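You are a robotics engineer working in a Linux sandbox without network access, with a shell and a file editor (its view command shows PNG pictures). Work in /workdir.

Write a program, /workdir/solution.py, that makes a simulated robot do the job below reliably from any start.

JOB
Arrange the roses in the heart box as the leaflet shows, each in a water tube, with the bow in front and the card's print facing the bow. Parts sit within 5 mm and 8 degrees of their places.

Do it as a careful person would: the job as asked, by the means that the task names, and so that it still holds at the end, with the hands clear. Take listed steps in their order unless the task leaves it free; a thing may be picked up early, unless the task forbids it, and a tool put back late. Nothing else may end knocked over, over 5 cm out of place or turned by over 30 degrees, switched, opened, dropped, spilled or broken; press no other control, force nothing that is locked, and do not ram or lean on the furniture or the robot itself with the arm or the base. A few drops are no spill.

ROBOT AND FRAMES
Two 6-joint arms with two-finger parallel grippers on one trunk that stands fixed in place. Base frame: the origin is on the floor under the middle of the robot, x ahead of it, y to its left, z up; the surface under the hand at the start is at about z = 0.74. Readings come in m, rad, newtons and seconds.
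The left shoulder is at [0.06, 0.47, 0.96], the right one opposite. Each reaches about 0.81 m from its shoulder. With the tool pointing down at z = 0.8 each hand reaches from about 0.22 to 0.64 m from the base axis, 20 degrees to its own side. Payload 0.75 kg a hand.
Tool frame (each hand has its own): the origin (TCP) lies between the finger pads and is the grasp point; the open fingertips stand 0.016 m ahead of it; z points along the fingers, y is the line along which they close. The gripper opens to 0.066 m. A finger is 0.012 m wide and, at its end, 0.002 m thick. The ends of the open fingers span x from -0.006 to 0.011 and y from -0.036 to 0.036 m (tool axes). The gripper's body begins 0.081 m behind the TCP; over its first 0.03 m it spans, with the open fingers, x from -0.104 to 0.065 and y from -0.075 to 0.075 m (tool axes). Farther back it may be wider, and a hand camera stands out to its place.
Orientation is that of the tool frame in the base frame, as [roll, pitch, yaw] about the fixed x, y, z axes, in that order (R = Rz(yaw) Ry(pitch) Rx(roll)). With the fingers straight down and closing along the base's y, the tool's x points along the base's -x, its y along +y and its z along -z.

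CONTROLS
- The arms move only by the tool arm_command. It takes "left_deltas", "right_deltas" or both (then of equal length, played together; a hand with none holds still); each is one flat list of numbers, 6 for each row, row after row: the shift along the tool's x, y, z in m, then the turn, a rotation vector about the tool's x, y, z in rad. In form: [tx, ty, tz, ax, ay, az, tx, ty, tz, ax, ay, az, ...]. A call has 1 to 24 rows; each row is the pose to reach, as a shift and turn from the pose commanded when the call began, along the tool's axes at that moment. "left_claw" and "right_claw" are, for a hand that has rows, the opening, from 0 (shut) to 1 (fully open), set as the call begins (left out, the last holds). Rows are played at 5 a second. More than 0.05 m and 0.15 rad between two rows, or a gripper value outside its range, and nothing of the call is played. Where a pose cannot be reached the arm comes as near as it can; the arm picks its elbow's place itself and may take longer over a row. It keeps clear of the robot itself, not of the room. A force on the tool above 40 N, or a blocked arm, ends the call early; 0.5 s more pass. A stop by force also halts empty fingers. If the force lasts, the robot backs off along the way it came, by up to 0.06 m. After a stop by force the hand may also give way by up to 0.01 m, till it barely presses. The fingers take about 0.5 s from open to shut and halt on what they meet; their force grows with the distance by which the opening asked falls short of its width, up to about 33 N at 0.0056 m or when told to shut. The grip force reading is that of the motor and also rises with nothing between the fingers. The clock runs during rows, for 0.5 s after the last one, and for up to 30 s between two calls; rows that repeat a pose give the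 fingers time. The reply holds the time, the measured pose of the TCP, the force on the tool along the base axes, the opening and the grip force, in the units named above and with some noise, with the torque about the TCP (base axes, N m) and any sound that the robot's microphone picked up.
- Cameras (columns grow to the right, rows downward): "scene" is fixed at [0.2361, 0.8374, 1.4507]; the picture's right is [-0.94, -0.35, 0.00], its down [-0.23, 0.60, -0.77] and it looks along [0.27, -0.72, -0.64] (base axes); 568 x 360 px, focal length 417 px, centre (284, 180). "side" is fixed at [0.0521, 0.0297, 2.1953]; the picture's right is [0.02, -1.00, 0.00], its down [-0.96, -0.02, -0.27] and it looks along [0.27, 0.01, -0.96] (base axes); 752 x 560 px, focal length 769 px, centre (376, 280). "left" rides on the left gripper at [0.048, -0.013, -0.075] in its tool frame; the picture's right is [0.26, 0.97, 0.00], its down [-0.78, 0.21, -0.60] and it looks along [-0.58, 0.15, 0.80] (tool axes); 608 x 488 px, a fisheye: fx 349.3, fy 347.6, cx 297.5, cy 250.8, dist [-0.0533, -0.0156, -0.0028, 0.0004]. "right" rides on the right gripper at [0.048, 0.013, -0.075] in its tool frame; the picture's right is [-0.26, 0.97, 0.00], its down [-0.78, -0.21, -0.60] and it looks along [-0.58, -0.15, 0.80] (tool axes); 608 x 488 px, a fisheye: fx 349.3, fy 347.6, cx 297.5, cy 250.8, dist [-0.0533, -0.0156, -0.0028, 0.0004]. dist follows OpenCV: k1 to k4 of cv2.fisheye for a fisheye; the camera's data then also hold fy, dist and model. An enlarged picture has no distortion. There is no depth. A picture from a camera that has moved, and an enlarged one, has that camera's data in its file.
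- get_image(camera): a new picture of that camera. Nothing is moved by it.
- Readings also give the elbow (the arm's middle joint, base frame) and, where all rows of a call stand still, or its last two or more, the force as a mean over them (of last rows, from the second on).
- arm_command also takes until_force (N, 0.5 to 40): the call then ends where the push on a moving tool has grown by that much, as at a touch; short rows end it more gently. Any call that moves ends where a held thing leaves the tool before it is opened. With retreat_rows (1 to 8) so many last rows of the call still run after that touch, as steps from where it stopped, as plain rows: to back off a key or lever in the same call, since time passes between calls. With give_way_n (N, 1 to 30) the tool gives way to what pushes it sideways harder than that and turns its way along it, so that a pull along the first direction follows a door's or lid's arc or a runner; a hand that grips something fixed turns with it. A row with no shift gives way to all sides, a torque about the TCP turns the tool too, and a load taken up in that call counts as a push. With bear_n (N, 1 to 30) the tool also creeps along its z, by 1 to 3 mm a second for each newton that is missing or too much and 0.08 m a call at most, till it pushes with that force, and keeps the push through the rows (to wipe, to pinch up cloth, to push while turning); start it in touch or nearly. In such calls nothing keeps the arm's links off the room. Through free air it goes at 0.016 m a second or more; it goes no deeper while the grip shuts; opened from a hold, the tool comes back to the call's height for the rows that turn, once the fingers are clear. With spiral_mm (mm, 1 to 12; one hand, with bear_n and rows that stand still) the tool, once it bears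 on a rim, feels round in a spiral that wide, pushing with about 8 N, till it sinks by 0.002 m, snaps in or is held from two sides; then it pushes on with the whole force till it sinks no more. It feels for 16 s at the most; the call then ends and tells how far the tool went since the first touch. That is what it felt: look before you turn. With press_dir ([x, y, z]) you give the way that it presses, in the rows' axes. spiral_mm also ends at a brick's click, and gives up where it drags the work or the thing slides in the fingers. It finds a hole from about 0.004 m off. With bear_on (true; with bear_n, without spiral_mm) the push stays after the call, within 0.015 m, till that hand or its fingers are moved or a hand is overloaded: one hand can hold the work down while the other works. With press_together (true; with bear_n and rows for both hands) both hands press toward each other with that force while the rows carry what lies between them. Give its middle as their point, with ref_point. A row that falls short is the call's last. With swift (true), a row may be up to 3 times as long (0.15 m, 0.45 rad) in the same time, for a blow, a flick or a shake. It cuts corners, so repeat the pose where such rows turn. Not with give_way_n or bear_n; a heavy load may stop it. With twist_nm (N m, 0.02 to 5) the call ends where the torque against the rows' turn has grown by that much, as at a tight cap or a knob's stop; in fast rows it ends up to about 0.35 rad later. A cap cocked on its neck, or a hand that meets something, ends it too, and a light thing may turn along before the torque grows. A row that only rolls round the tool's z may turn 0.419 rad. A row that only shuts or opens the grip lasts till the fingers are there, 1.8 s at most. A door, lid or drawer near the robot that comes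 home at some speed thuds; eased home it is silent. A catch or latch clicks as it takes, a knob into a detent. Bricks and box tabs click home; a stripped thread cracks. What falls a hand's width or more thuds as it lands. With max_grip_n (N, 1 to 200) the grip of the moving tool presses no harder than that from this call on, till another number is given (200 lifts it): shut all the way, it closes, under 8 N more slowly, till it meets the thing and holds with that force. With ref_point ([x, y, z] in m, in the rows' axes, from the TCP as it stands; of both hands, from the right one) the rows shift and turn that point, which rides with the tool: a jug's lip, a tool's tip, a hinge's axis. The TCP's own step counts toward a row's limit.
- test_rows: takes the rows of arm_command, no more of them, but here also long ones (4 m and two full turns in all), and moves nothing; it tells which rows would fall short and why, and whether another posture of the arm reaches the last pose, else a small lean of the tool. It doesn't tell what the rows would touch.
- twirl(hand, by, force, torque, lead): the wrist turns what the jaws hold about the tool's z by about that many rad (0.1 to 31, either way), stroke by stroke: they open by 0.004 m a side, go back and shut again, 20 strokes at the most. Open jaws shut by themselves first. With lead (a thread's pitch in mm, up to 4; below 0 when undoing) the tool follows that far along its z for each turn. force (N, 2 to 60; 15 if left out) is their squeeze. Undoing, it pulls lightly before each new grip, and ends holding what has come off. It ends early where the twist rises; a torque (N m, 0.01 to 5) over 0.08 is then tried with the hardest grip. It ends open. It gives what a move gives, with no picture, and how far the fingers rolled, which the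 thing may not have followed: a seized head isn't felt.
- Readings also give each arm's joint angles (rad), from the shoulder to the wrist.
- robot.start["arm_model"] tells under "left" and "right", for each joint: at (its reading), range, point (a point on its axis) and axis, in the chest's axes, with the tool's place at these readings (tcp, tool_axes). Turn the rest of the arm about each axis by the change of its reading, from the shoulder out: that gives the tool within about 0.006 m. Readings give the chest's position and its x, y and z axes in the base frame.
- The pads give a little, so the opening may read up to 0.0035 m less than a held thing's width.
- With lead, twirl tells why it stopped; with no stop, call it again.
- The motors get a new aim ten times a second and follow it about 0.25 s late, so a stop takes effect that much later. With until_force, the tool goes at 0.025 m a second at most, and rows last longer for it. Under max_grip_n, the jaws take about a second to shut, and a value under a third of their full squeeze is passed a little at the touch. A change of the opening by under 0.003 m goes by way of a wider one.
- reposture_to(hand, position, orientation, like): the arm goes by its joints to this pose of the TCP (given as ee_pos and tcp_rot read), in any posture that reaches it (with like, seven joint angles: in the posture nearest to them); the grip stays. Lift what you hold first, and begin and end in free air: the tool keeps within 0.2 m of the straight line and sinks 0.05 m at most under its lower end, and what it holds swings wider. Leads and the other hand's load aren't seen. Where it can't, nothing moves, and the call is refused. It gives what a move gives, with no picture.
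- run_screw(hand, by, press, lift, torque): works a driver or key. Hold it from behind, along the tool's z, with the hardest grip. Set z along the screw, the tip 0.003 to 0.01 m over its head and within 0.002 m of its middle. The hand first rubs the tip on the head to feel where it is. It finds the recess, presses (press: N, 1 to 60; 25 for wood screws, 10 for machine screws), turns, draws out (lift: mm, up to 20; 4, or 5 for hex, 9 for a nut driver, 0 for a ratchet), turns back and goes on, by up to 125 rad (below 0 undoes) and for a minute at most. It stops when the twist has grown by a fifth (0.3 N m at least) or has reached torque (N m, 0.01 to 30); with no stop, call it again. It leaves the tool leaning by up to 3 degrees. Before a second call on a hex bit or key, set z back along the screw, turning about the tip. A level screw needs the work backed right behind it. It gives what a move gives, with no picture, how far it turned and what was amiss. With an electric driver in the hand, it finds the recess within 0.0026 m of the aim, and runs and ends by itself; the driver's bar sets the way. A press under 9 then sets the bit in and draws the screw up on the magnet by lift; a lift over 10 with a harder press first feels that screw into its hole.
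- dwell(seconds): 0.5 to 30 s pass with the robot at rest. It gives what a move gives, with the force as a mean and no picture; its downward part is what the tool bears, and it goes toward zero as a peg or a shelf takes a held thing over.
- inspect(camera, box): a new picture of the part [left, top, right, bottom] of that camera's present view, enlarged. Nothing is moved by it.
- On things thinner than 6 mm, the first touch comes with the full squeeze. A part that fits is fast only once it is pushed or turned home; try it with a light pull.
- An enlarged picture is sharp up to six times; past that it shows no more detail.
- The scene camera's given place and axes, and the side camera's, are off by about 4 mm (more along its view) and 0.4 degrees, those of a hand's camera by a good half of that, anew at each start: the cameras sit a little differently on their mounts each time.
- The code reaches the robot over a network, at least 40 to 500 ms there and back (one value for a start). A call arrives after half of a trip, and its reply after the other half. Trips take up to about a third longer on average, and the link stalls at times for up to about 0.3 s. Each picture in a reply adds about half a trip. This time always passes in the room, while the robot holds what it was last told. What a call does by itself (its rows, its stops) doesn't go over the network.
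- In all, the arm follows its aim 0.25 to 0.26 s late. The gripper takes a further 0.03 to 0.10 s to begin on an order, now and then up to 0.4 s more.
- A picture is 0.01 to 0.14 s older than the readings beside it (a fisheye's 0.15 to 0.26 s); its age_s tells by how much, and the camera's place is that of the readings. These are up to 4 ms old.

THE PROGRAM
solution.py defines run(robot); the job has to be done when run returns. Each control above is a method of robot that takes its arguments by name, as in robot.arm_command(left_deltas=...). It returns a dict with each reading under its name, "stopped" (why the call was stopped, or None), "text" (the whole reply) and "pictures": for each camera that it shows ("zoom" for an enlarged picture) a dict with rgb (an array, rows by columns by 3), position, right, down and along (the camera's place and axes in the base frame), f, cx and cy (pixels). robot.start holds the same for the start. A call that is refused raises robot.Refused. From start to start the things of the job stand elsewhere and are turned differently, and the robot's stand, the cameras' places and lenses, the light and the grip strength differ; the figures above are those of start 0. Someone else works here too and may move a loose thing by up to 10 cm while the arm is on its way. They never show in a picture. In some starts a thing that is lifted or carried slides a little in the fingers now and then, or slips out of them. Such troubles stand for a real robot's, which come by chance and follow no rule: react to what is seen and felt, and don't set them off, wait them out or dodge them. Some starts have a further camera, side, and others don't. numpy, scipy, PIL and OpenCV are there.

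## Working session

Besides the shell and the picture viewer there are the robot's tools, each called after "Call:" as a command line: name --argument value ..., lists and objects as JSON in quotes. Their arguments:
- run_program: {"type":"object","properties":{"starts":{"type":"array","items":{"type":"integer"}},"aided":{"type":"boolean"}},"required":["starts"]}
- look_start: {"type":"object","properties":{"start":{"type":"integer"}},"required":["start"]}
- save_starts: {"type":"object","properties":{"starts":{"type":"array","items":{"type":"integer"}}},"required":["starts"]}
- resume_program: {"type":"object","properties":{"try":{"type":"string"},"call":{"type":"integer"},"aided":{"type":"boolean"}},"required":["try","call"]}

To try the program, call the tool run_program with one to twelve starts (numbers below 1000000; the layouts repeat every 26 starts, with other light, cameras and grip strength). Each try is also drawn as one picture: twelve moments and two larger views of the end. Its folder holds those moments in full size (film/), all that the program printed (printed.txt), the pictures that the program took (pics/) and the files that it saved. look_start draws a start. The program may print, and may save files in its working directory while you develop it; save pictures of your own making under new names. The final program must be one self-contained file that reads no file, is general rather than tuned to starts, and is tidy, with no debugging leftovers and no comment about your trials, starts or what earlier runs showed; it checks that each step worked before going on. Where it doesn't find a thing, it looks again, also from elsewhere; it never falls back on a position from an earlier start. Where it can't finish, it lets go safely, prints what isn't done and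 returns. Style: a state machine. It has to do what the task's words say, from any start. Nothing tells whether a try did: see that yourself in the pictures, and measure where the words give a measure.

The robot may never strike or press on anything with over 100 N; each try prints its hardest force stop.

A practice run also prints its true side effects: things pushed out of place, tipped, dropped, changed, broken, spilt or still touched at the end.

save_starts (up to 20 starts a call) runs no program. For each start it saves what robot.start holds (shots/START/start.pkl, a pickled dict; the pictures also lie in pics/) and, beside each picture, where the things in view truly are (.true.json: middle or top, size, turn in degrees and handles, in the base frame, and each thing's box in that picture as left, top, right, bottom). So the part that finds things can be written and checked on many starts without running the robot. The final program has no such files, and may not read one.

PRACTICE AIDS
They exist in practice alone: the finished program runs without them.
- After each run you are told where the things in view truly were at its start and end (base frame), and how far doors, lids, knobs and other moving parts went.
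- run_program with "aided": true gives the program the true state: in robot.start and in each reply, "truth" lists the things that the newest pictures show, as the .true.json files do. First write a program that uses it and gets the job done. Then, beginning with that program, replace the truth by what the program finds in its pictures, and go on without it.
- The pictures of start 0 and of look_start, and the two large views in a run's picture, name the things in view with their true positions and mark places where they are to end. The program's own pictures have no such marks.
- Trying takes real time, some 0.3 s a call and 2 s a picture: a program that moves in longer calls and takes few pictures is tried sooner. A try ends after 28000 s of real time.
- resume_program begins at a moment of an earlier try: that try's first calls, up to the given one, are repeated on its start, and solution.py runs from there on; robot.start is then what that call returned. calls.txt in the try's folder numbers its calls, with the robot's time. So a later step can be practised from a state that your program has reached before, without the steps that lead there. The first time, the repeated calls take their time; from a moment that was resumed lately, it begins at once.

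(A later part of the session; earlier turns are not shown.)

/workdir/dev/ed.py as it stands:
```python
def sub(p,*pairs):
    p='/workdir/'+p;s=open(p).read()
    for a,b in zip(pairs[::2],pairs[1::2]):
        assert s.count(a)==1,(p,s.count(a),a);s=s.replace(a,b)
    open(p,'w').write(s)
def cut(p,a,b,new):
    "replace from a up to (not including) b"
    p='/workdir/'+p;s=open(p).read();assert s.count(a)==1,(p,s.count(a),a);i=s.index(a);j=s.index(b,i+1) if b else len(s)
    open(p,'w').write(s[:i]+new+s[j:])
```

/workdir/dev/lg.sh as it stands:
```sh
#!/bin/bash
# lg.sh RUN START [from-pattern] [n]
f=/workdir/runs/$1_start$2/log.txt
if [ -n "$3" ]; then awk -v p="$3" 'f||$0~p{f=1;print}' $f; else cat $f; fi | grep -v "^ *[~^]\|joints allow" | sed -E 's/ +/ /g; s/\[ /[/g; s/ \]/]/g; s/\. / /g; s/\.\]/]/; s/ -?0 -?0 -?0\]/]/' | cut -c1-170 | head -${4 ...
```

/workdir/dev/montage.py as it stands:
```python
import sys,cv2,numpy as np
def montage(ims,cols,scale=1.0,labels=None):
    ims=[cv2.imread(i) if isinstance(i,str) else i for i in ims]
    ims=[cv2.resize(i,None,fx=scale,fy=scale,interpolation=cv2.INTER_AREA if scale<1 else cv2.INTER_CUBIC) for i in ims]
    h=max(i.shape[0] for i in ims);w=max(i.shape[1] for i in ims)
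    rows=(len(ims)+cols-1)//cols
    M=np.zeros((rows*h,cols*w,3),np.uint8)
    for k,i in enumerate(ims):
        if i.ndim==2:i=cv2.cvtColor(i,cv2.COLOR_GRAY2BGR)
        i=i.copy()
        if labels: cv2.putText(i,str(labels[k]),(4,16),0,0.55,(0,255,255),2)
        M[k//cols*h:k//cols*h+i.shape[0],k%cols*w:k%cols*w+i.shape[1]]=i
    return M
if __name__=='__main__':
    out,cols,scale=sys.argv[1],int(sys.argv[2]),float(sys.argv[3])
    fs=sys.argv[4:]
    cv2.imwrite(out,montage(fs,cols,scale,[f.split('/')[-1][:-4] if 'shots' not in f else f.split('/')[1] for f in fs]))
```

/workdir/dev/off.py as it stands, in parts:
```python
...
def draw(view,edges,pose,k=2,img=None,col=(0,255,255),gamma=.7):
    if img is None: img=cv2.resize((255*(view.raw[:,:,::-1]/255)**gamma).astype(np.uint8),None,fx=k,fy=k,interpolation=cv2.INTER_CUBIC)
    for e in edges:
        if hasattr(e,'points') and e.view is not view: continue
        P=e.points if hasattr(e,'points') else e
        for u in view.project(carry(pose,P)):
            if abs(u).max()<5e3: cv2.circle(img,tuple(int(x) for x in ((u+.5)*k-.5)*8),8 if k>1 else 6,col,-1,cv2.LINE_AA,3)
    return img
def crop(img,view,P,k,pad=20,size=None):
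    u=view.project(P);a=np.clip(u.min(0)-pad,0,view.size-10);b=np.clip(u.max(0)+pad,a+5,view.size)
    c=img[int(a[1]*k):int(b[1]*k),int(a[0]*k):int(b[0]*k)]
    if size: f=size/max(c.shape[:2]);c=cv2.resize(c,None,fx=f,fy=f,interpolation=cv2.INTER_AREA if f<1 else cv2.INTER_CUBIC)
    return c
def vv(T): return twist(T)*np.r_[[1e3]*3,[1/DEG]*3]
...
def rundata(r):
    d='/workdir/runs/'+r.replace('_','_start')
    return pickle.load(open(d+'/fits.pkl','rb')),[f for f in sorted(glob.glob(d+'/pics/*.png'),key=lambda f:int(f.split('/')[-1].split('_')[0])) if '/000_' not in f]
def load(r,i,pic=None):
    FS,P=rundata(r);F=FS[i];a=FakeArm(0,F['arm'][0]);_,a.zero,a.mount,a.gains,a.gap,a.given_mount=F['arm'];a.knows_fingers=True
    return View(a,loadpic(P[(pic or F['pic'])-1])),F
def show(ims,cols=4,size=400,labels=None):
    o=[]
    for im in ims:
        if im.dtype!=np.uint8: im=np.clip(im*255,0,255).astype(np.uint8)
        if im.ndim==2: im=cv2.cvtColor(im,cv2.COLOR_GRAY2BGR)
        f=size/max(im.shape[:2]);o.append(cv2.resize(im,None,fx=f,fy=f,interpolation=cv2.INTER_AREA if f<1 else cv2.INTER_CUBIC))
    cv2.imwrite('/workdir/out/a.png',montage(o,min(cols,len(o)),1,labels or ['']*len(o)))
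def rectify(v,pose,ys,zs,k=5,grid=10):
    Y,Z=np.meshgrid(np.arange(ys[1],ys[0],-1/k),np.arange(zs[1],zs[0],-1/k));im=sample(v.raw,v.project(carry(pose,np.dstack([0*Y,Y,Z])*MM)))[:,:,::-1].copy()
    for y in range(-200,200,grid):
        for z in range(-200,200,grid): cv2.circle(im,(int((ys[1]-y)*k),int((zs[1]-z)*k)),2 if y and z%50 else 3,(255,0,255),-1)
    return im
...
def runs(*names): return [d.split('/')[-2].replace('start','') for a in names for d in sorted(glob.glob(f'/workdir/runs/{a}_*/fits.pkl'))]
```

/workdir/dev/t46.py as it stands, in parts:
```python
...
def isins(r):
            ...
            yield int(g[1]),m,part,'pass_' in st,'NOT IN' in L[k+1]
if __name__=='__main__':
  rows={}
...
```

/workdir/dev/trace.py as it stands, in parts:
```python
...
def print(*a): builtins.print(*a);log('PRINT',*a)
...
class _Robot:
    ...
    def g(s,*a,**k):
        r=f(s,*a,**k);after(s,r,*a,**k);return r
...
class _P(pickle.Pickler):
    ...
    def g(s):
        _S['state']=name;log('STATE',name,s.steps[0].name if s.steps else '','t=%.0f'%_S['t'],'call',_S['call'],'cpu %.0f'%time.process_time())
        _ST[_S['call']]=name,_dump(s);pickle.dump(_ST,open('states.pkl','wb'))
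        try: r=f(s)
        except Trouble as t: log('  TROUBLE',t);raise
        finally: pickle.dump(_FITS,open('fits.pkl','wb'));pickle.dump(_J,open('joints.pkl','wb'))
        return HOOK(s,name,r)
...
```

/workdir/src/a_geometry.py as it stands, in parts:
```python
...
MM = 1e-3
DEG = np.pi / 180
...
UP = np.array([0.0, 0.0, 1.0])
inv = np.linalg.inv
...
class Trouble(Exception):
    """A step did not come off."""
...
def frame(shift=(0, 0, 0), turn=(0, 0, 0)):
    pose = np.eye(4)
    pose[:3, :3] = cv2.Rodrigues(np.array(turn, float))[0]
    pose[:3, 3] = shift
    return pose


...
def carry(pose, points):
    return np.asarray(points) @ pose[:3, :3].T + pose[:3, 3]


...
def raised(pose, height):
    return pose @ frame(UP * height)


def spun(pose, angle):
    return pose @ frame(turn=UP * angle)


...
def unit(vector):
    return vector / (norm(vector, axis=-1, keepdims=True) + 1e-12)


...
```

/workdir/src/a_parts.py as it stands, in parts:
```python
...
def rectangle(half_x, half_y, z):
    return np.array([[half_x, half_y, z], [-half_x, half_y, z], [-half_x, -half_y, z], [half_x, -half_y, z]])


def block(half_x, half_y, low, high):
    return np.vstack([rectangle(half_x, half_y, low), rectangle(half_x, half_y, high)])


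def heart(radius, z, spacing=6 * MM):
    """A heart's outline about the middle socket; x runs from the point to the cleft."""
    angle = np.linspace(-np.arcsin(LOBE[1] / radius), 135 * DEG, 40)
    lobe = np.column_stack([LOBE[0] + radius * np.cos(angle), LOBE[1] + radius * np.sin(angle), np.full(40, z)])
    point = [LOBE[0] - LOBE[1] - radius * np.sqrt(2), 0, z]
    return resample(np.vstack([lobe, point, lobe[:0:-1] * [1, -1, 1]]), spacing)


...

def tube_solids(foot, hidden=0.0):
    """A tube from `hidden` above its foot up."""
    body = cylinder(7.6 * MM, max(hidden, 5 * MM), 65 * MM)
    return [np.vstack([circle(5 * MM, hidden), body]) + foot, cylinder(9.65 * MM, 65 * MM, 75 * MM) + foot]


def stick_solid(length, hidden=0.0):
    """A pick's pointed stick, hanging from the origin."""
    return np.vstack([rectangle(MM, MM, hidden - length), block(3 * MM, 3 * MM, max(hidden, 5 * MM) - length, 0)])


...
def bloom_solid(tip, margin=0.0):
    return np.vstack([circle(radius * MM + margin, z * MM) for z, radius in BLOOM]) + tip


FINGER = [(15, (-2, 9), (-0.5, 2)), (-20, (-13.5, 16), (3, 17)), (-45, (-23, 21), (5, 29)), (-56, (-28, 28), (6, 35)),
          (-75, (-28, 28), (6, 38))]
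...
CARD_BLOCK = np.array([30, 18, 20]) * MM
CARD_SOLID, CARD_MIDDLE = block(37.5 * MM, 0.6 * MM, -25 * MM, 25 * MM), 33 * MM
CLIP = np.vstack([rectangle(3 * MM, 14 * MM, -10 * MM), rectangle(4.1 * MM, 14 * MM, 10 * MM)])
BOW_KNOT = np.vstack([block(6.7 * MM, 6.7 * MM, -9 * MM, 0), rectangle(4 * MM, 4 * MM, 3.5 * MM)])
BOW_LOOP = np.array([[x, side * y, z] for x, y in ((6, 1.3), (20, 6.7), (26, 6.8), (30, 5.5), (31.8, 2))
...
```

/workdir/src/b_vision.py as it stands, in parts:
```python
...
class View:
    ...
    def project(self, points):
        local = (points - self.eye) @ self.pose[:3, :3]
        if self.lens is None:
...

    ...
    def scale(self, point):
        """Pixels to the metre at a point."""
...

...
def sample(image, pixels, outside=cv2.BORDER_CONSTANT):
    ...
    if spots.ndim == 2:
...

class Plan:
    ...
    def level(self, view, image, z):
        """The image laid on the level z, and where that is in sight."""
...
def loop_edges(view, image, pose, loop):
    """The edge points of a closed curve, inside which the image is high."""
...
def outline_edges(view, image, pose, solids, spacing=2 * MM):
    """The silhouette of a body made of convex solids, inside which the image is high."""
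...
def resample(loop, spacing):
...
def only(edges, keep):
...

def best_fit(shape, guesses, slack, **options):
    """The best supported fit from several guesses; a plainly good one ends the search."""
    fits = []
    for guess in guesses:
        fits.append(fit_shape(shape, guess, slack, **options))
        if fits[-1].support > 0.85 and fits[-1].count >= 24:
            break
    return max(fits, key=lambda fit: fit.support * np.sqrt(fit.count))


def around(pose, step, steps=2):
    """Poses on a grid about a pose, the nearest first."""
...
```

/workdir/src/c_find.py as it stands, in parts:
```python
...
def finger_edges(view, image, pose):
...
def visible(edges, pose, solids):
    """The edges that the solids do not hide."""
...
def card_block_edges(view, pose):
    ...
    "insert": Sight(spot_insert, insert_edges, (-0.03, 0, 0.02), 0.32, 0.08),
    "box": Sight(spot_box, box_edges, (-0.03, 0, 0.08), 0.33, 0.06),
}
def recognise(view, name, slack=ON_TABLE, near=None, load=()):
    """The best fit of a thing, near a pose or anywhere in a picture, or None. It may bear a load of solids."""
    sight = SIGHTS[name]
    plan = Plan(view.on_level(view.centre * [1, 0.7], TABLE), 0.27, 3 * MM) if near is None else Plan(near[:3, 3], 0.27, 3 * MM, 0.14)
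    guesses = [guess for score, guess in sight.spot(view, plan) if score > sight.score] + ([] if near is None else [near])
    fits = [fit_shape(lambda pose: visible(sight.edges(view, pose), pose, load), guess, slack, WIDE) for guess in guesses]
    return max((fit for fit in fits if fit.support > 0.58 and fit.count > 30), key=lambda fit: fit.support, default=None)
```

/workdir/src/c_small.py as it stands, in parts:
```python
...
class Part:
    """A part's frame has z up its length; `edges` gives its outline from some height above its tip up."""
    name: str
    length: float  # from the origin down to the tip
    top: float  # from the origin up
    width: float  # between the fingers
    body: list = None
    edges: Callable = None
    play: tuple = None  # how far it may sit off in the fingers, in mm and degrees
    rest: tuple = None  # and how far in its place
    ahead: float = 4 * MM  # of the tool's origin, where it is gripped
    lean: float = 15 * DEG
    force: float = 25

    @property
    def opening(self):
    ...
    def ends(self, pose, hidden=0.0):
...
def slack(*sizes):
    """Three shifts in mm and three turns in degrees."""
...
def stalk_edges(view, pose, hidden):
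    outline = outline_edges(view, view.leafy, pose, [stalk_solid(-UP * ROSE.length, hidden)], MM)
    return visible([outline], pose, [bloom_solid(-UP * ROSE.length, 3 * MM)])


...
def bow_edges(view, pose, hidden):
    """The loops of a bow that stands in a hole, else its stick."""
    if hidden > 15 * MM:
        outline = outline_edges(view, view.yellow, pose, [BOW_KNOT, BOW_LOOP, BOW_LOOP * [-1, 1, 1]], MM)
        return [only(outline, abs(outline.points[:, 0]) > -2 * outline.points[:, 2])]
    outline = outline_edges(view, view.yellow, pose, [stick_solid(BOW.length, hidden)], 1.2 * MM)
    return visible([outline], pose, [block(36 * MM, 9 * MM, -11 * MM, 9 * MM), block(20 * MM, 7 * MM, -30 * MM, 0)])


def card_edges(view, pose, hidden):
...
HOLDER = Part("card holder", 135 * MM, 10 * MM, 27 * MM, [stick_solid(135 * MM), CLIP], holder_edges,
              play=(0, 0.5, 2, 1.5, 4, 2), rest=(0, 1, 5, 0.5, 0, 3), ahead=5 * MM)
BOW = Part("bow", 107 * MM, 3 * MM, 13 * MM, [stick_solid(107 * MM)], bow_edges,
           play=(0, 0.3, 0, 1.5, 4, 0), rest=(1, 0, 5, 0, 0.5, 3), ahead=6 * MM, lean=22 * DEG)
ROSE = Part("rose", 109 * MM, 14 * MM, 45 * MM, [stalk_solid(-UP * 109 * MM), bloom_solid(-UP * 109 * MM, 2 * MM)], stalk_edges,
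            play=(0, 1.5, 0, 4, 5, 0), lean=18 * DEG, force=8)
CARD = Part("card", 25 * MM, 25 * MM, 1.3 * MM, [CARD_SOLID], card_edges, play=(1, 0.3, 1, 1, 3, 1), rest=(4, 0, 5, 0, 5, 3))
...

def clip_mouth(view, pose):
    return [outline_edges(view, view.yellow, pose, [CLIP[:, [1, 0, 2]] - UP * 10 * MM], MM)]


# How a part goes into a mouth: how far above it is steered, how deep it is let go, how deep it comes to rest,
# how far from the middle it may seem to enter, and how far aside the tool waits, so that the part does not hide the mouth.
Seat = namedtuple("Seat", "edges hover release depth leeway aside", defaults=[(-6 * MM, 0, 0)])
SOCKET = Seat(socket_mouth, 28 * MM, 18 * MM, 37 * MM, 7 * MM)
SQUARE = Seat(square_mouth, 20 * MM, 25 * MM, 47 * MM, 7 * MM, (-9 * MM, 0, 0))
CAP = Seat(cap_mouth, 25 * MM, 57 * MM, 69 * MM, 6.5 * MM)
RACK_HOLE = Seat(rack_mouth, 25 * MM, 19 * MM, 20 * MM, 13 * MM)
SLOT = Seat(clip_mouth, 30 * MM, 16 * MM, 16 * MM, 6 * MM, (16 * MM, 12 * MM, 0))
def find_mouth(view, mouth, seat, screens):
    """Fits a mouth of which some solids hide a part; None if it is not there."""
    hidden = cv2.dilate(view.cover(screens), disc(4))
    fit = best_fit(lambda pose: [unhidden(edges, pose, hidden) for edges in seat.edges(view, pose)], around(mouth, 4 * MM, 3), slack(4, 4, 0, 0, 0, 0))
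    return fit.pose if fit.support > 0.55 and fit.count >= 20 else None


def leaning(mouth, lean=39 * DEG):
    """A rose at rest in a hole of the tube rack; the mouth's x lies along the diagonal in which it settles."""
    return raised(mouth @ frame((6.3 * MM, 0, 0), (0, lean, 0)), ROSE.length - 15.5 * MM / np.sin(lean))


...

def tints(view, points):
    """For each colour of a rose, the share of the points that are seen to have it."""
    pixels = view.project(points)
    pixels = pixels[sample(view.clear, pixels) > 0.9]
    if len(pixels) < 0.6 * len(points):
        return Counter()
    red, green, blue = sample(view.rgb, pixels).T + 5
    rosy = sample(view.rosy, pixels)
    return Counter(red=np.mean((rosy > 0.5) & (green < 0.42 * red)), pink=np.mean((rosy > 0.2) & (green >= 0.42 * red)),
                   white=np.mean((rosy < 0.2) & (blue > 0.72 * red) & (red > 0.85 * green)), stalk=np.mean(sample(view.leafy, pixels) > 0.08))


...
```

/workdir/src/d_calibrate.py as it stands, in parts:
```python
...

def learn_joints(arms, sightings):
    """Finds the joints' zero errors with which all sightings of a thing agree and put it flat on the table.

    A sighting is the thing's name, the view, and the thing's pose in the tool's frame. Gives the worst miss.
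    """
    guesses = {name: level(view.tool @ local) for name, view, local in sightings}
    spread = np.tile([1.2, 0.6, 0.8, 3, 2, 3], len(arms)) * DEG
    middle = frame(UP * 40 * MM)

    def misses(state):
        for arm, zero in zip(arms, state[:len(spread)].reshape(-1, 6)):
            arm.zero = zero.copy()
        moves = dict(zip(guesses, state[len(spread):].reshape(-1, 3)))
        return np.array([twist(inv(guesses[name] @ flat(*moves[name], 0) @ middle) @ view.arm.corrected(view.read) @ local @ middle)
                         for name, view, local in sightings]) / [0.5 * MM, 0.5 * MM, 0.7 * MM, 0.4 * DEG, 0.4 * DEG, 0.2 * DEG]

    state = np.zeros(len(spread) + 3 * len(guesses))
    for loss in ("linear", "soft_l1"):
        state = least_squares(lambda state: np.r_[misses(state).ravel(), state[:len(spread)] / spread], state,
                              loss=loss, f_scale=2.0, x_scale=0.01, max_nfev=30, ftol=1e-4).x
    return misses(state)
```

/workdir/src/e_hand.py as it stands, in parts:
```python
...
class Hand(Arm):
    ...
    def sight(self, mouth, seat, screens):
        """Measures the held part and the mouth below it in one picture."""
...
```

```bash
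cd /workdir && cat > dev/t47.py <<'E'
src=open('/workdir/dev/t46.py').read();exec(src[:src.index('if __name__')])
R={}
def stalk_end(view, rose, th):
    pixels = np.linspace(*view.project(carry(rose, np.outer([30 * MM - ROSE.length, -60 * MM - ROSE.length], UP))), 150)
    return pixels[np.argmax(np.cumsum(sample(view.leafy, pixels) - th))]
for r in runs(*sys.argv[1:]):
    for i,m,part,rack,bad in isins(r):
        if part is not ROSE: continue
        v,F=load(r,i);c=rundata(r)[0][m]['pose'][:3,3];o=[]
        d=unit(np.diff(v.project(ROSE.ends(F['pose'])),axis=0)[0])
        for th in(.1,.15,.2):
            e=(stalk_end(v,F['pose'],th)-v.project(c))/v.scale(c)*1e3;o+=[e@d]
        o.append(e@(d[::-1]*[1,-1]))
        R.setdefault((part.name,rack),[]).append(o)
        if not 1<o[1]<7 or abs(o[3])>3: print(r,i,part.name,rack,bad,np.round(o,1))
for k,a in R.items():
    a=np.array(a);print(k,len(a));print(np.percentile(a,[0,5,50,95,100],axis=0).round(2))
E
python3 dev/t47.py 017 018 | tail -70
```

```text
018_110 185 rose False False [ 0.7 -0.2 -1.4 -1.1]
018_110 198 rose False False [-0.9 -2.6 -5.1  1.8]
018_111 111 rose True False [ 3.2 -0.5 -3.2  1.3]
018_111 124 rose True False [ 1.9  0.5 -7.4  0.4]
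018_113 116 rose True False [-0.4 -1.8 -3.1  2.5]
018_113 129 rose True False [ 0.5 -0.4 -1.8 -0.8]
018_113 148 rose False False [ 2.6  1.  -0.1  0.1]
018_113 155 rose True False [-1.1 -1.9 -3.3  1.8]
018_118 219 rose False False [ 1.8  0.7 -0.4 -2. ]
018_119 126 rose False False [ 1.1  0.  -1.1 -0.8]
018_119 185 rose True False [ 8.   4.5 -0.7  6.3]
018_119 191 rose False False [-0.4 -1.5 -3.6 -0.3]
018_119 204 rose False False [ 1.1 -0.5 -2.9 -3.8]
018_121 114 rose True True [ 1.7 -1.  -4.6 -1.8]
018_121 117 rose True True [ 3.7  0.6 -2.8 -0.8]
018_121 120 rose True True [ 4.4 -0.1 -4.6 -0.6]
018_121 123 rose True True [ 3.9 -0.  -3.2 -0.3]
018_121 128 rose True True [ 4.  -0.5 -3.5 -0.4]
018_121 131 rose True True [ 3.7 -0.4 -3.7  0.2]
018_121 134 rose True True [ 3.2 -0.3 -4.6 -0.5]
018_121 137 rose True True [ 2.2 -1.8 -5.1 -0.5]
018_121 142 rose True True [ 2.5 -2.7 -5.9 -0.4]
018_121 156 rose True True [ 0.2  0.  -6.  -1.6]
018_121 159 rose True True [ 1.6  1.  -6.5 -0.6]
018_121 165 rose True True [-1.2 -1.2 -2.9  0.3]
018_121 183 rose True True [ 3.2 -1.  -5.   0.3]
018_121 186 rose True True [ 3.7  0.1 -4.  -1.3]
018_121 189 rose True False [ 3.8 -1.1 -3.9 -0.7]
018_121 215 rose True True [ 4.  -1.2 -4.   0. ]
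018_121 218 rose True True [ 3.9 -0.7 -4.3 -0.6]
018_121 221 rose True True [ 3.4 -2.  -5.1 -0.6]
018_121 224 rose True True [ 0.4 -1.9 -5.6 -0.3]
018_121 229 rose True True [-1.6 -3.9 -6.7 -1.7]
018_121 232 rose True True [ 2.  -4.  -6.4 -0.6]
018_121 235 rose True True [ 3.3 -1.7 -4.4 -0.7]
018_121 238 rose True True [ 2.5 -2.4 -5.  -1.4]
018_121 243 rose True True [ 3.2 -0.3 -4.5  0.4]
018_121 246 rose True True [ 3.1 -1.5 -3.8  1.2]
018_121 249 rose True True [ 2.5 -3.  -5.5  0.4]
018_121 252 rose True False [ 2.5 -1.2 -4.4 -1.9]
018_121 265 rose True True [ 4.1 -1.  -3.8  0.6]
018_121 271 rose True True [ 2.6 -1.3 -4.3 -0.6]
018_121 298 rose True True [ 3.2 -2.2 -5.4 -1.6]
018_121 301 rose True True [ 3.1 -2.7 -5.4 -1.1]
018_121 304 rose True False [ 3.6 -1.2 -4.2  0. ]
018_121 310 rose False False [ 1.  -0.4 -2.4 -3.2]
018_121 317 rose True True [ 1.2 -1.4 -4.8 -0.9]
018_121 326 rose False False [ 3.7  0.7 -1.  -0.7]
018_121 336 rose True False [ 2.8  0.1 -1.5 -1.5]
018_122 199 rose True False [ 1.2  0.4 -0.6  0.9]
018_124 135 rose False False [-11.4 -11.4 -11.4  -0.8]
018_124 142 rose True False [ 2.   0.7 -5.8  2. ]
018_124 148 rose False False [ 0.8 -0.4 -1.6 -1.3]
018_124 203 rose False False [ 2.9 -2.5 -4.   2.7]
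018_124 210 rose True False [ 3.6  0.9 -4.1  1.4]
018_124 216 rose False False [ -2.4  -3.9 -10.2   1.4]
018_125 120 rose True False [ 2.   0.4 -3.4  2.1]
018_125 191 rose False False [ 1.8 -0.1 -3.   1.3]
('rose', True) 150
[[-8.54 -8.54 -8.54 -2.78]
 [ 0.49 -2.3  -6.19 -1.69]
 [ 2.98  1.07 -2.06  0.04]
 [ 5.33  4.01  1.65  2.06]
 [ 8.05  5.45  3.59  6.34]]
('rose', False) 101
[[-11.4  -11.4  -11.4   -3.83]
 [  0.81  -0.5   -3.62  -2.19]
 [  4.11   2.7    0.99   0.07]
 [  5.94   5.43   4.5    1.3 ]
 [ 17.89   5.88   5.6    2.72]]
```

```bash
cd /workdir && cp -r src out/src_018b && cat > /tmp/e1.py <<'E'
exec(open('/workdir/dev/ed.py').read())
sub('src/a_parts.py','block(37.5 * MM, 0.6','block(35 * MM, 0.6',
'rectangle(3 * MM, 14 * MM, -10 * MM), rectangle(4.1 * MM, 14 * MM, 10 * MM)','rectangle(3 * MM, 13.5 * MM, -10 * MM), rectangle(4.1 * MM, 13.5 * MM, 10 * MM)',
'BOW_KNOT =','BOW_CROWN = np.vstack([block(34 * MM, 8 * MM, -11 * MM, 13 * MM), rectangle(20 * MM, 7 * MM, -30 * MM)])\nBOW_KNOT =',
'def heart(','''def filled(solid):
    """Points all over a convex solid."""
    return solid if len(solid) > 20 else np.unique(np.linspace(solid[:, None], solid, 7).reshape(-1, 3).round(3), axis=0)


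def heart(''',
'def tube_solids(','''def clearance(points, gap):
    """How far points, given in the tool's frame, stay from the fingers and the gripper's body."""
    x, y, z = points.T / MM
    depth, across, through = zip(*FINGER[::-1])
    back, front, inner, outer = (np.interp(z, depth, column) for column in np.hstack([across, through]).T)
    side = abs(y) - gap / 2 / MM
    fingers = np.max([back - x, x - front, inner - side, side - outer, z - 15], 0)
    body = np.max([-104 - x, x - 70, abs(y) - 75, z + 72], 0)
    return np.minimum(fingers, body).min(initial=1e3) * MM


def tube_solids(''')
sub('src/b_vision.py','def best_fit(shape, guesses, slack, **options):','def best_fit(shape, guesses, slack, plain=0.85, **options):','fits[-1].support > 0.85','fits[-1].support > plain')
cut('src/d_calibrate.py','    fits = [fit_shape','\n\ndef learn_joints','''    shifts = sorted(product(range(-6, 7, 3), range(-6, 7, 3), range(-8, 9, 4)), key=norm)
    fit = best_fit(lambda pose: finger_edges(view, still, pose), [view.tool @ frame(np.multiply(shift, MM)) for shift in shifts],
                   slack(4, 4, 4, 0, 0, 0), 0.97, reaches=np.array([4, 3, 2, 1, 1]) * MM, behind_fingers=False)
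    if fit.support < 0.85:
        raise Trouble(f"the {arm.name} camera does not show its fingers")
    arm.mount, arm.knows_fingers = inv(fit.pose) @ view.pose, True
''')
sub('src/c_find.py','0.33, 0.06)','0.33, 0.15)')
sub('src/c_small.py',
'''    return visible([outline], pose, [bloom_solid(-UP * ROSE.length, 3 * MM)])''',
'''    return visible([only(outline, outline.points[:, 2] < hidden + 55 * MM - ROSE.length)], pose, [bloom_solid(-UP * ROSE.length, 3 * MM)])''',
'[block(36 * MM, 9 * MM, -11 * MM, 9 * MM), block(20 * MM, 7 * MM, -30 * MM, 0)]','[BOW_CROWN * 1.05]',
'[stick_solid(107 * MM)], bow_edges','[stick_solid(107 * MM), BOW_CROWN], bow_edges','rest=(1, 0, 5, 0, 0.5, 3)','rest=(0, 1, 5, 0.5, 0, 3)',
'    body: list = None\n','    body: list = None  # convex solids, from the tip up\n',
'25 * MM, 47 * MM, 7 * MM','25 * MM, 45 * MM, 7 * MM','20 * MM, 13 * MM)','20 * MM, 12 * MM)',
'fit.count >= 20','fit.count >= 16',
'''    return [outline_edges(view, view.yellow, pose, [CLIP[:, [1, 0, 2]] - UP * 10 * MM], MM)]''',
'''    """The clip's outline from above its -x end: its two jaws open in a notch."""
    half = np.array([[-13.5, 3, -20], [-13.5, 4.1, 0], [13.5, 4.1, 0], [13.5, 2.9, 0], [13.5, 0.5, -5]]) * MM
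    edges = loop_edges(view, view.yellow, pose, resample(np.vstack([half, half[::-1] * [1, -1, 1]]), MM))
    return [edges]''',
'def leaning(mouth, lean=39 * DEG)','def leaning(mouth, lean=LEAN)',
'RACK_HOLE = Seat','LEAN = 37 * DEG  # of a rose in a hole of the tube rack\nRACK_HOLE = Seat',
'def tints(','''def stalk_end(view, rose):
    """The pixel at which a rose's axis passes out of sight."""
    pixels = np.linspace(*view.project(carry(rose, np.outer(np.array([30, -60]) * MM - ROSE.length, UP))), 150)
    end = pixels[np.argmax(np.cumsum(sample(view.leafy, pixels) - 0.1))]
    return end + unit(pixels[0] - pixels[-1]) * 3 * MM * view.scale(ROSE.ends(rose)[1])


def tints(''')
E
python3 /tmp/e1.py; grep -n "find_mouth" runs/018_start1{09,18,21}/log.txt | tail -40 | awk -F: '{print $1,$3}' | tail -3; dev/lg.sh 018 109 "STATE take_card" 22; dev/lg.sh 018 121 "STATE take_card" 22 | grep fit;  dev/lg.sh 018 118 "STATE take_card" 16 | grep fit
```

```text
runs/018_start121/log.txt     fit#341 find_mouth sup 1.00 n 58 [-1.8  2.1  0.   0.   0.  -0. ]
runs/018_start121/log.txt     fit#348 find_mouth sup 0.71 n 75 [-0.7  0.5  0.   0.   0.  -0. ]
runs/018_start121/log.txt     fit#361 find_mouth sup 0.58 n 110 [-1.4  0.7  0.   0.   0.  -0. ]
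STATE take_card the card t=1013 call 630 cpu 116
 fit#240 examine sup 1.00 n 102 [-3.2 0.7 0 1 0.5 -0.8]
 settle [0.3 -0.4 -1 0.1 -0.1 -0.1]
 grip 0.0
 move left take_card [2.2 0.2 -1.4 0.1 0.3 0.4] gap 0.0
STATE set_part the card t=1027 call 636 cpu 117
 move left enter [-3.4 2.7 -2.2 -0.3 0.1 0.2] gap 0.0
 fit#241 fit_held sup 1.00 n 134 [2.2 0.1 1.7 -0.3 -3.3 0.5]
 fit#242 find_mouth sup 0.48 n 110 [-7.3 -1 0]
 fit#243 fit_held sup 1.00 n 135 [0.2 -0.1 -0 0.2 1.4 -0.2]
 fit#244 find_mouth sup 0.59 n 110 [-4.2 -0.9 0]
 move left enter [-1.7 -0.2 -4.9 -0.1 0.8 -0.1] gap 0.0
 move left g [0.6 0.7 4.4 0.1 -0.2 -0.1] gap 0.0
 settle [0.4 -0.2 1.3 -0.1 -0.1 -0]
 move left enter [1 -0.6 0.4 -0.2 -0.1 -0] gap 0.0
 fit#245 fit_held sup 1.00 n 25 [0 -0 0 -0.2 -0.5 0.1]
 move left seat [2.1 -0.5 4.2 -0.3 -0.3 0.2] gap 0.0
STATE check_part the card t=1043 call 648 cpu 118
 fit#246 misfit sup 0.87 n 105 [1.4 0 5.1 0 0.2 0.8]
STATE review t=1047 call 651 cpu 118
 fit#247 recognise box sup 0.57 n 94 [0.6 -7 -0.9 0 0 -0.5]
 fit#248 recognise box sup 0.59 n 107 [6.2 2.6 -3.9 0 0 0.1]
 fit#359 examine sup 0.79 n 102 [-6.1 -1.2 0 1.8 0.5 0.9]
 fit#360 fit_held sup 0.89 n 147 [-2 -0.1 -1.7 1.7 4.2 0.1]
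 fit#361 find_mouth sup 0.58 n 110 [-1.4 0.7 0]
 fit#362 fit_held sup 1.00 n 27 [0.3 -0.1 0.1 -1.8 -3.9 0.7]
 fit#363 misfit sup 0.67 n 105 [4.1 0 4.7 0 -3.8 -4.5]
 fit#364 recognise box sup 0.57 n 93 [5.2 1.2 -0.7 0 0 -4.1]
 fit#365 recognise box sup 0.56 n 96 [-0.4 -5.3 -0.2 0 0 -1.4]
 fit#366 recognise box sup 0.65 n 108 [6.4 -0.1 -2.2 0 0 0.2]
 fit#367 recognise box sup 0.63 n 110 [1.9 -3.5 -2.1 0 0 -0.8]
 fit#368 recognise box sup 0.68 n 105 [-1.6 -2.3 -0.4 0 0 -4.1]
 fit#369 recognise box sup 0.58 n 106 [-0.3 -0.4 -3.7 0 0 -0.5]
 fit#235 examine sup 1.00 n 102 [-0.7 -1.2 0 1.4 0.4 0]
 fit#236 fit_held sup 1.00 n 141 [0.9 0.1 0.8 0.4 -0.8 -0]
 fit#237 find_mouth sup 0.53 n 110 [3.7 -0.7 0]
 fit#238 fit_held sup 1.00 n 140 [0.3 0.1 0.4 0.2 -1 -0]
 fit#239 find_mouth sup 0.51 n 110 [-3.5 0.8 0]
 fit#240 fit_held sup 1.00 n 141 [0.1 0.1 0.2 0.3 -0.6 -0]
 fit#241 find_mouth sup 0.55 n 110 [3 -0.5 0]
 fit#242 fit_held sup 1.00 n 140 [0.5 0.2 0.6 0.4 -1.6 -0.1]
 fit#243 find_mouth sup 0.52 n 110 [3 -0.4 0]
```

```bash
cd /workdir && cat > dev/t48.py <<'E'
exec(open('/workdir/dev/off.py').read())
ims=[]
for r,i in(('018_109',242),('018_109',244),('018_121',361),('018_118',237),('018_118',239),('018_118',243)):
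    v,F=load(r,i);g=raised(F['guess'],.002)
    f=best_fit(lambda p:clip_mouth(v,p),around(g,.004,3),slack(4,4,0,0,0,0));print(r,i,f.support,f.count,vv(inv(g)@f.pose),carry(inv(g),v.eye)*1e3)
    ims.append(crop(draw(v,clip_mouth(v,f.pose),f.pose,2,col=(255,0,255)),v,carry(f.pose,block(.016,.01,-.022,.01)),2,30))
show(ims,3,480)
E
python3 dev/t48.py
```

```text
018_109 242 0.47842434 114 [-9.25 -1.08  0.    0.    0.   -0.  ] [-107.12   -6.72  101.  ]
018_109 244 0.50359553 114 [-7.76 -0.93  0.    0.    0.   -0.  ] [-101.59   -2.3   104.86]
018_121 361 0.51776975 114 [-3.55  0.78  0.    0.    0.   -0.  ] [-108.47   -2.27   91.26]
018_118 237 0.49745086 114 [-5.75 -0.39  0.    0.    0.   -0.  ] [-107.95   -0.72  104.64]
018_118 239 0.4736215 114 [-4.13 -0.08  0.    0.    0.   -0.  ] [-102.98   -1.23  106.05]
018_118 243 0.49879134 114 [-5.34 -0.34  0.    0.    0.   -0.  ] [-102.53   -0.93  106.28]
```

View /workdir/out/a.png

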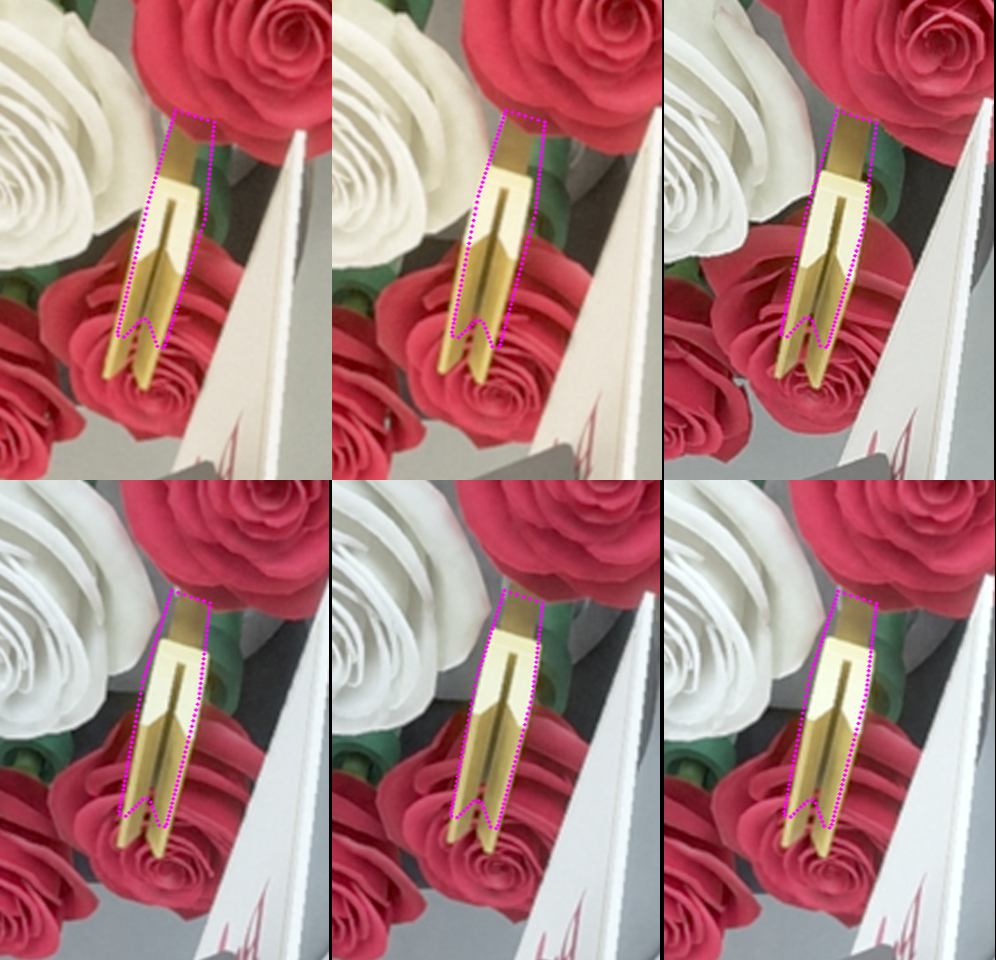

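```bash
cd /workdir && cat > /tmp/e1.py <<'E'
exec(open('/workdir/dev/ed.py').read())
cut('src/c_small.py','def clip_mouth','\n\n# How a part goes','''def clip_mouth(view, pose):
    """The groove between the clip's jaws."""
    jaw = np.array([[-13.5, 0.5, -5], [-13.5, 2.9, 0], [-13.5, 4.1, 0], [13.5, 4.1, 0], [13.5, 2.9, 0], [13.5, 0.5, -5]]) * MM
    groove = resample(np.vstack([jaw, jaw[::-1] * [1, -1, 1]]), MM)
    return [loop_edges(view, image, pose, groove) for image in (view.yellow, view.colour)]
''')
E
python3 /tmp/e1.py; python3 dev/t48.py
```

```text
018_109 242 0.8719512 164 [ 2.39 -1.7   0.    0.    0.   -0.  ] [-107.12   -6.72  101.  ]
018_109 244 0.9268293 164 [ 1.69 -1.96  0.    0.    0.   -0.  ] [-101.59   -2.3   104.86]
018_121 361 0.7865854 164 [ 7.43  1.57  0.    0.    0.   -0.  ] [-108.47   -2.27   91.26]
018_118 237 0.94512194 164 [ 2.53  0.29  0.    0.    0.   -0.  ] [-107.95   -0.72  104.64]
018_118 239 0.95731705 164 [ 2.27  0.18  0.    0.    0.   -0.  ] [-102.98   -1.23  106.05]
018_118 243 0.9512195 164 [ 2.27  0.26  0.    0.    0.   -0.  ] [-102.53   -0.93  106.28]
```

View /workdir/out/a.png

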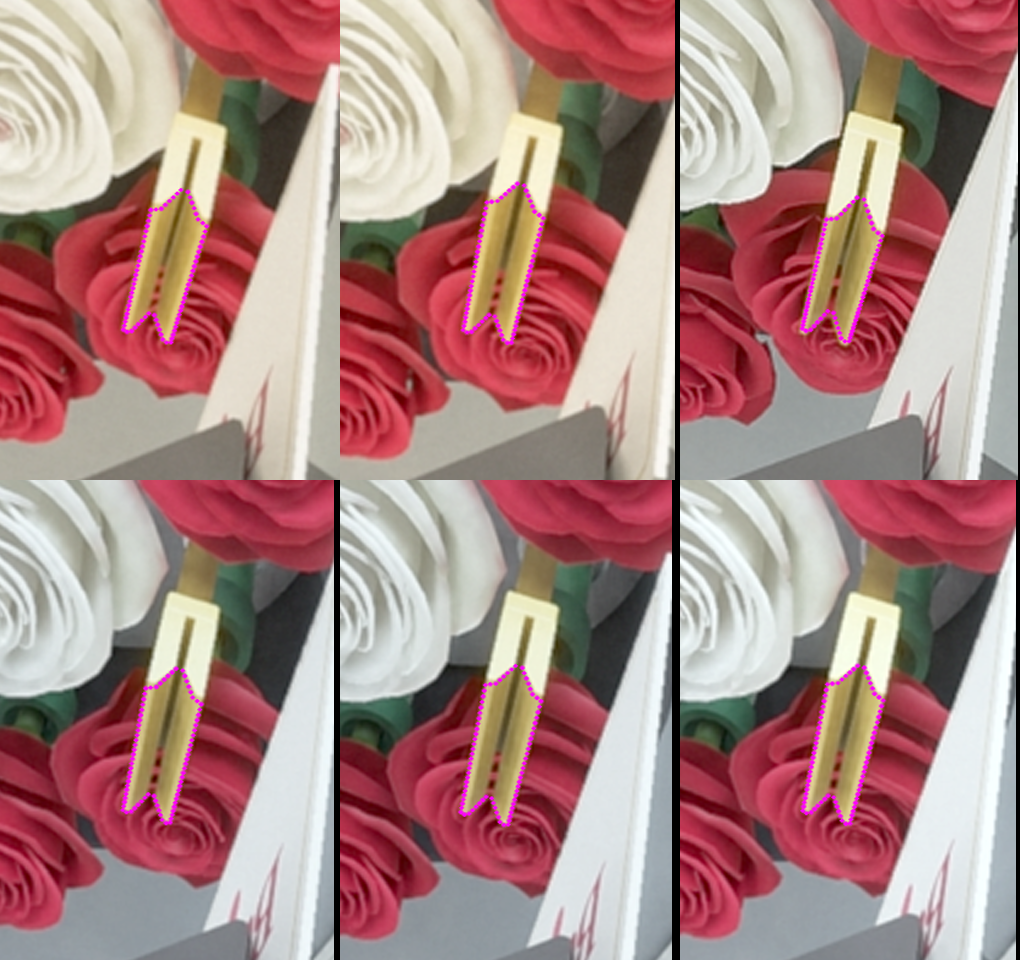

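```bash
cd /workdir && cat > /tmp/e1.py <<'E'
exec(open('/workdir/dev/ed.py').read())
sub('src/c_small.py','def leaning(','''def card_in_clip(view, card):
    """From the front: where the clip would have the card, and where the card is; None if either is not there."""
    face = resample(np.array([[13.5, -3, -20], [13.5, -3.5, 0], [-13.5, -3.5, 0], [-13.5, -3, -20]]) * MM, MM) + UP * (SLOT.depth - CARD.length)
    home = best_fit(lambda pose: [loop_edges(view, image, pose, face) for image in (view.yellow, view.colour)],
                    around(card, 5 * MM, 3), slack(4, 4, 0, 0, 1, 3))
    fit = best_fit(lambda pose: card_edges(view, pose, 0), [home.pose @ frame((x * MM, 0, z * MM), (0, roll * DEG, 0))
                   for roll in (0, -12, 12) for z in (0, 7, 14) for x in (0, -7, 7, -14, 14)], slack(*CARD.rest))
    return (home.pose, fit.pose) if min(home.support, fit.support) > 0.5 else None


def leaning(''')
E
python3 /tmp/e1.py; cat > dev/t49.py <<'E'
exec(open('/workdir/dev/off.py').read())
ims=[]
for r,i in(('018_109',246),('018_121',363)):
    v,F=load(r,i);g=raised(F['guess'],.002);_b=best_fit;FF=[]
    def best_fit(s,*a,**k): f=_b(s,*a,**k);FF.append((f,s(f.pose)));return f
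    card_in_clip(v,g);best_fit=_b;im=None
    for f,e in FF: print(r,f.support,f.count,vv(inv(g)@f.pose));im=draw(v,e,f.pose,2,im,col=(255,0,255));g=f.pose
    ims.append(im)
show(ims,2,700)
E
python3 dev/t49.py
```

```text
018_109 0.80391306 188 [ 3.92  1.48  0.   -0.   -0.    1.19]
018_109 0.81171185 161 [-5.43  0.    1.58 -0.1   0.56  0.91]
018_121 0.6087331 188 [ 4.14  0.03  0.    0.   -0.25  2.46]
018_121 0.7219238 161 [1.62 0.   3.12 0.   1.19 1.48]
```

View /workdir/out/a.png

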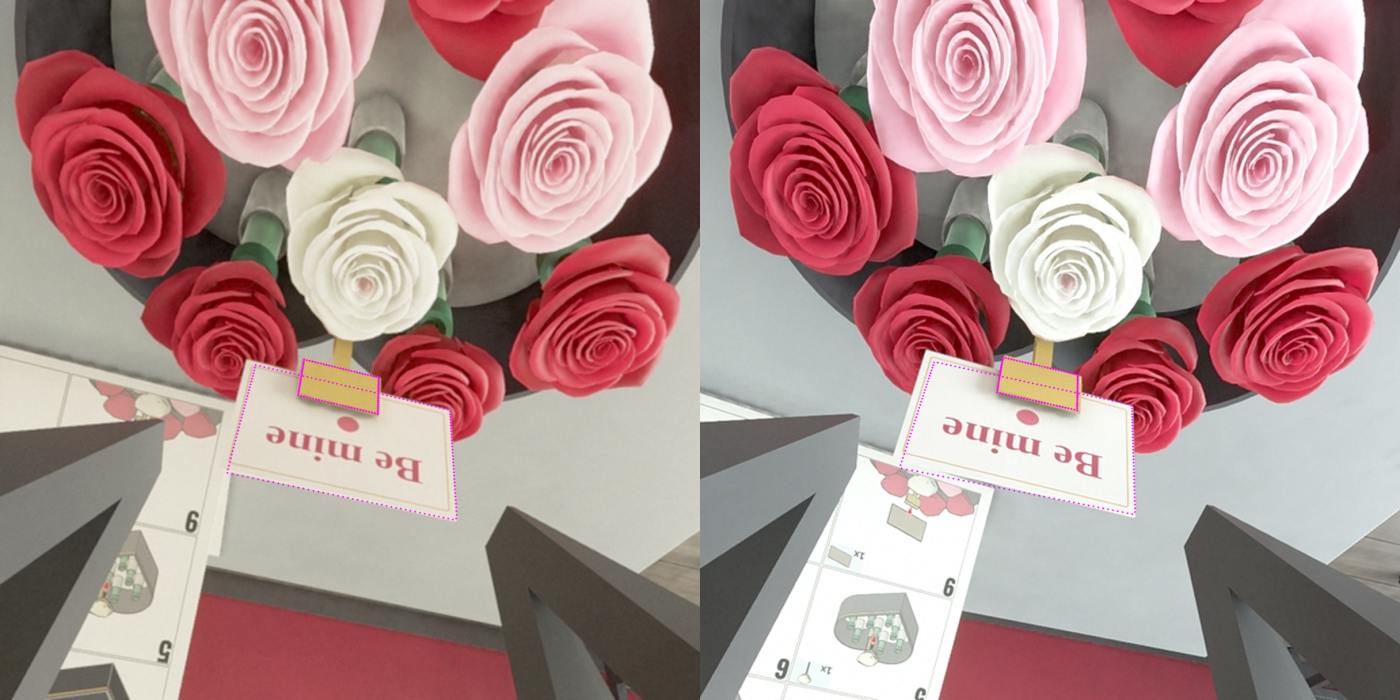

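```bash
cd /workdir && cat > dev/t49.py <<'E'
exec(open('/workdir/dev/off.py').read())
ims=[]
face = resample(np.array([[13.5, -3, -20], [13.5, -3.5, 0], [-13.5, -3.5, 0], [-13.5, -3, -20]]) * MM, MM) + UP * (SLOT.depth - CARD.length)
for r,i in(('018_109',246),('018_121',363)):
    v,F=load(r,i);g=raised(F['guess'],.002)
    h=best_fit(lambda pose: [loop_edges(v, image, pose, face) for image in (v.yellow, v.colour)],around(g, 5 * MM, 3), slack(4, 4, 0, 0, 1, 1),1)
    print(h.support,vv(inv(g)@h.pose))
    ims.append(rectify(v,spun(h.pose,np.pi/2),(-45,45),(-35,35),8))
show(ims,2,720)
E
python3 dev/t49.py
```

```text
0.824983 [ 4.04  1.48  0.   -0.   -0.32  0.38]
0.65990806 [ 4.23  0.05  0.    0.   -0.41  0.76]
```

View /workdir/out/a.png

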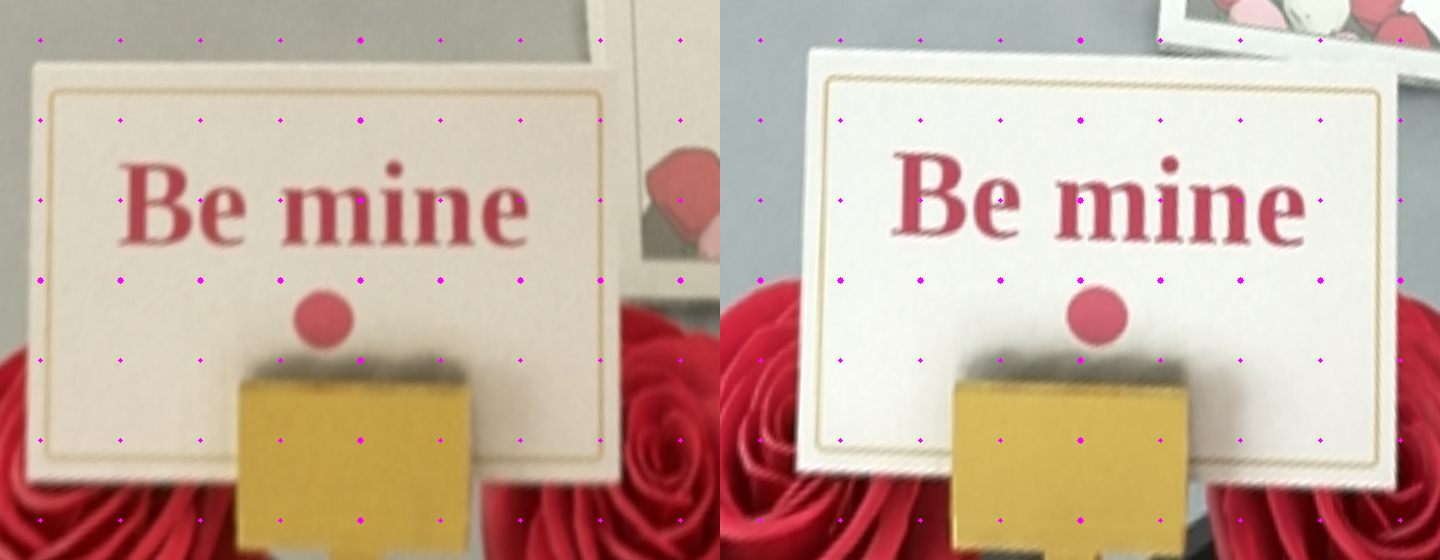

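```bash
cd /workdir && for s in 109 118 121; do dev/lg.sh 018 $s "STATE find_card" 22 | grep -m9 "fit\|STATE take" | cut -c1-90 | sed '/STATE/q'; done
```

```text
 fit#235 recognise card block sup 1.00 n 92 [-2.4 3.9 -2.6 0.6 0.8 -2.1]
 fit#236 recognise card block sup 0.99 n 108 [-1.6 1.9 -2.2 0.2 -0.7 2.3]
 fit#237 recognise card block sup 0.99 n 108 [1.5 2.1 -2.4 0.1 -0.6 -2.6]
 fit#238 recognise card block sup 0.99 n 108 [1.5 -0.8 -2.3 0.1 -0.7 -0.5]
 fit#239 examine sup 0.77 n 103 [-0.8 -0.9 0 0.9 1.8 1.9]
STATE take_card the card t=1013 call 630 cpu 116
 fit#228 recognise card block sup 0.56 n 133 [-0.4 1.8 3 2.3 -1.4 13.2]
 fit#229 recognise card block sup 0.86 n 155 [15.6 -2.1 55.8 1.1 -0.4 -1.3]
 fit#230 recognise card block sup 0.70 n 73 [3 8.5 -13 5.9 3.4 2.9]
 fit#231 recognise card block sup 0.65 n 158 [0.9 0.4 6.3 5.5 -3.7 15.6]
 fit#232 recognise card block sup 0.74 n 156 [11 -6.4 36.8 3.3 -1 -2.3]
 fit#233 recognise card block sup 0.63 n 155 [5.6 -2.2 36.8 3.5 1.1 -0.4]
 fit#234 examine sup 0.99 n 103 [-11.7 5.9 0 1 0.1 0.5]
STATE take_card the card t=1032 call 561 cpu 94
 fit#351 recognise card block sup 0.94 n 113 [2.6 1.3 -0.9 0.1 -0.7 3.3]
 fit#352 recognise card block sup 0.62 n 109 [1.7 13.7 -19.1 2.9 9.7 -1.2]
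 fit#353 recognise card block sup 0.53 n 70 [9.8 1.9 3.9 0.5 -0.9 0.6]
 fit#354 recognise card block sup 0.47 n 108 [-1.4 4.5 -12 0.6 -2.1 7.7]
 fit#355 recognise card block sup 0.96 n 114 [-0.6 2.2 -3.6 -1.1 -0.2 -0.8]
 fit#356 recognise card block sup 0.51 n 108 [3.8 9.1 -26.4 -0.5 5.9 -4.3]
 fit#357 recognise card block sup 0.96 n 114 [-0.7 2.2 -3.6 -1.1 -0.3 0.8]
 fit#358 examine sup 0.72 n 103 [4.5 1.3 0 0 -0.1 -0.3]
STATE take_card the card t=1186 call 851 cpu 121
```

```bash
cd /workdir && cat > dev/t50.py <<'E'
exec(open('/workdir/dev/off.py').read())
ims=[]
for r,i in(('018_109',239),('018_118',234),('018_121',358)):
    v,F=load(r,i);g=level(F['pose'])
    f=best_fit(lambda p:card_block_edges(v,p)[:1],around(g,.004,2),slack(5,5,0,0,0,5),1);print(f.support,vv(inv(g)@f.pose),carry(inv(f.pose),v.eye)*1e3,g[:3,3])
    ims.append(draw(v,card_block_edges(v,f.pose),f.pose,2,col=(255,0,255)))
    ims.append(rectify(v,spun(f.pose,np.pi/2),(-45,45),(-5,70),8))
show(ims[::2]+ims[1::2],3,500)
E
python3 dev/t50.py
```

```text
0.9047619 [ 0.06  0.62  0.    0.    0.   -1.69] [ -24.61 -105.31  183.49] [ 0.4  -0.11  0.74]
0.85714287 [ 0.05  0.44  0.    0.    0.   -0.5 ] [ -11.09 -111.28  178.34] [ 0.3  -0.13  0.74]
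0.8888889 [-3.48  0.76  0.    0.    0.    0.16] [ -23.46 -105.86  180.65] [ 0.42 -0.14  0.74]
```

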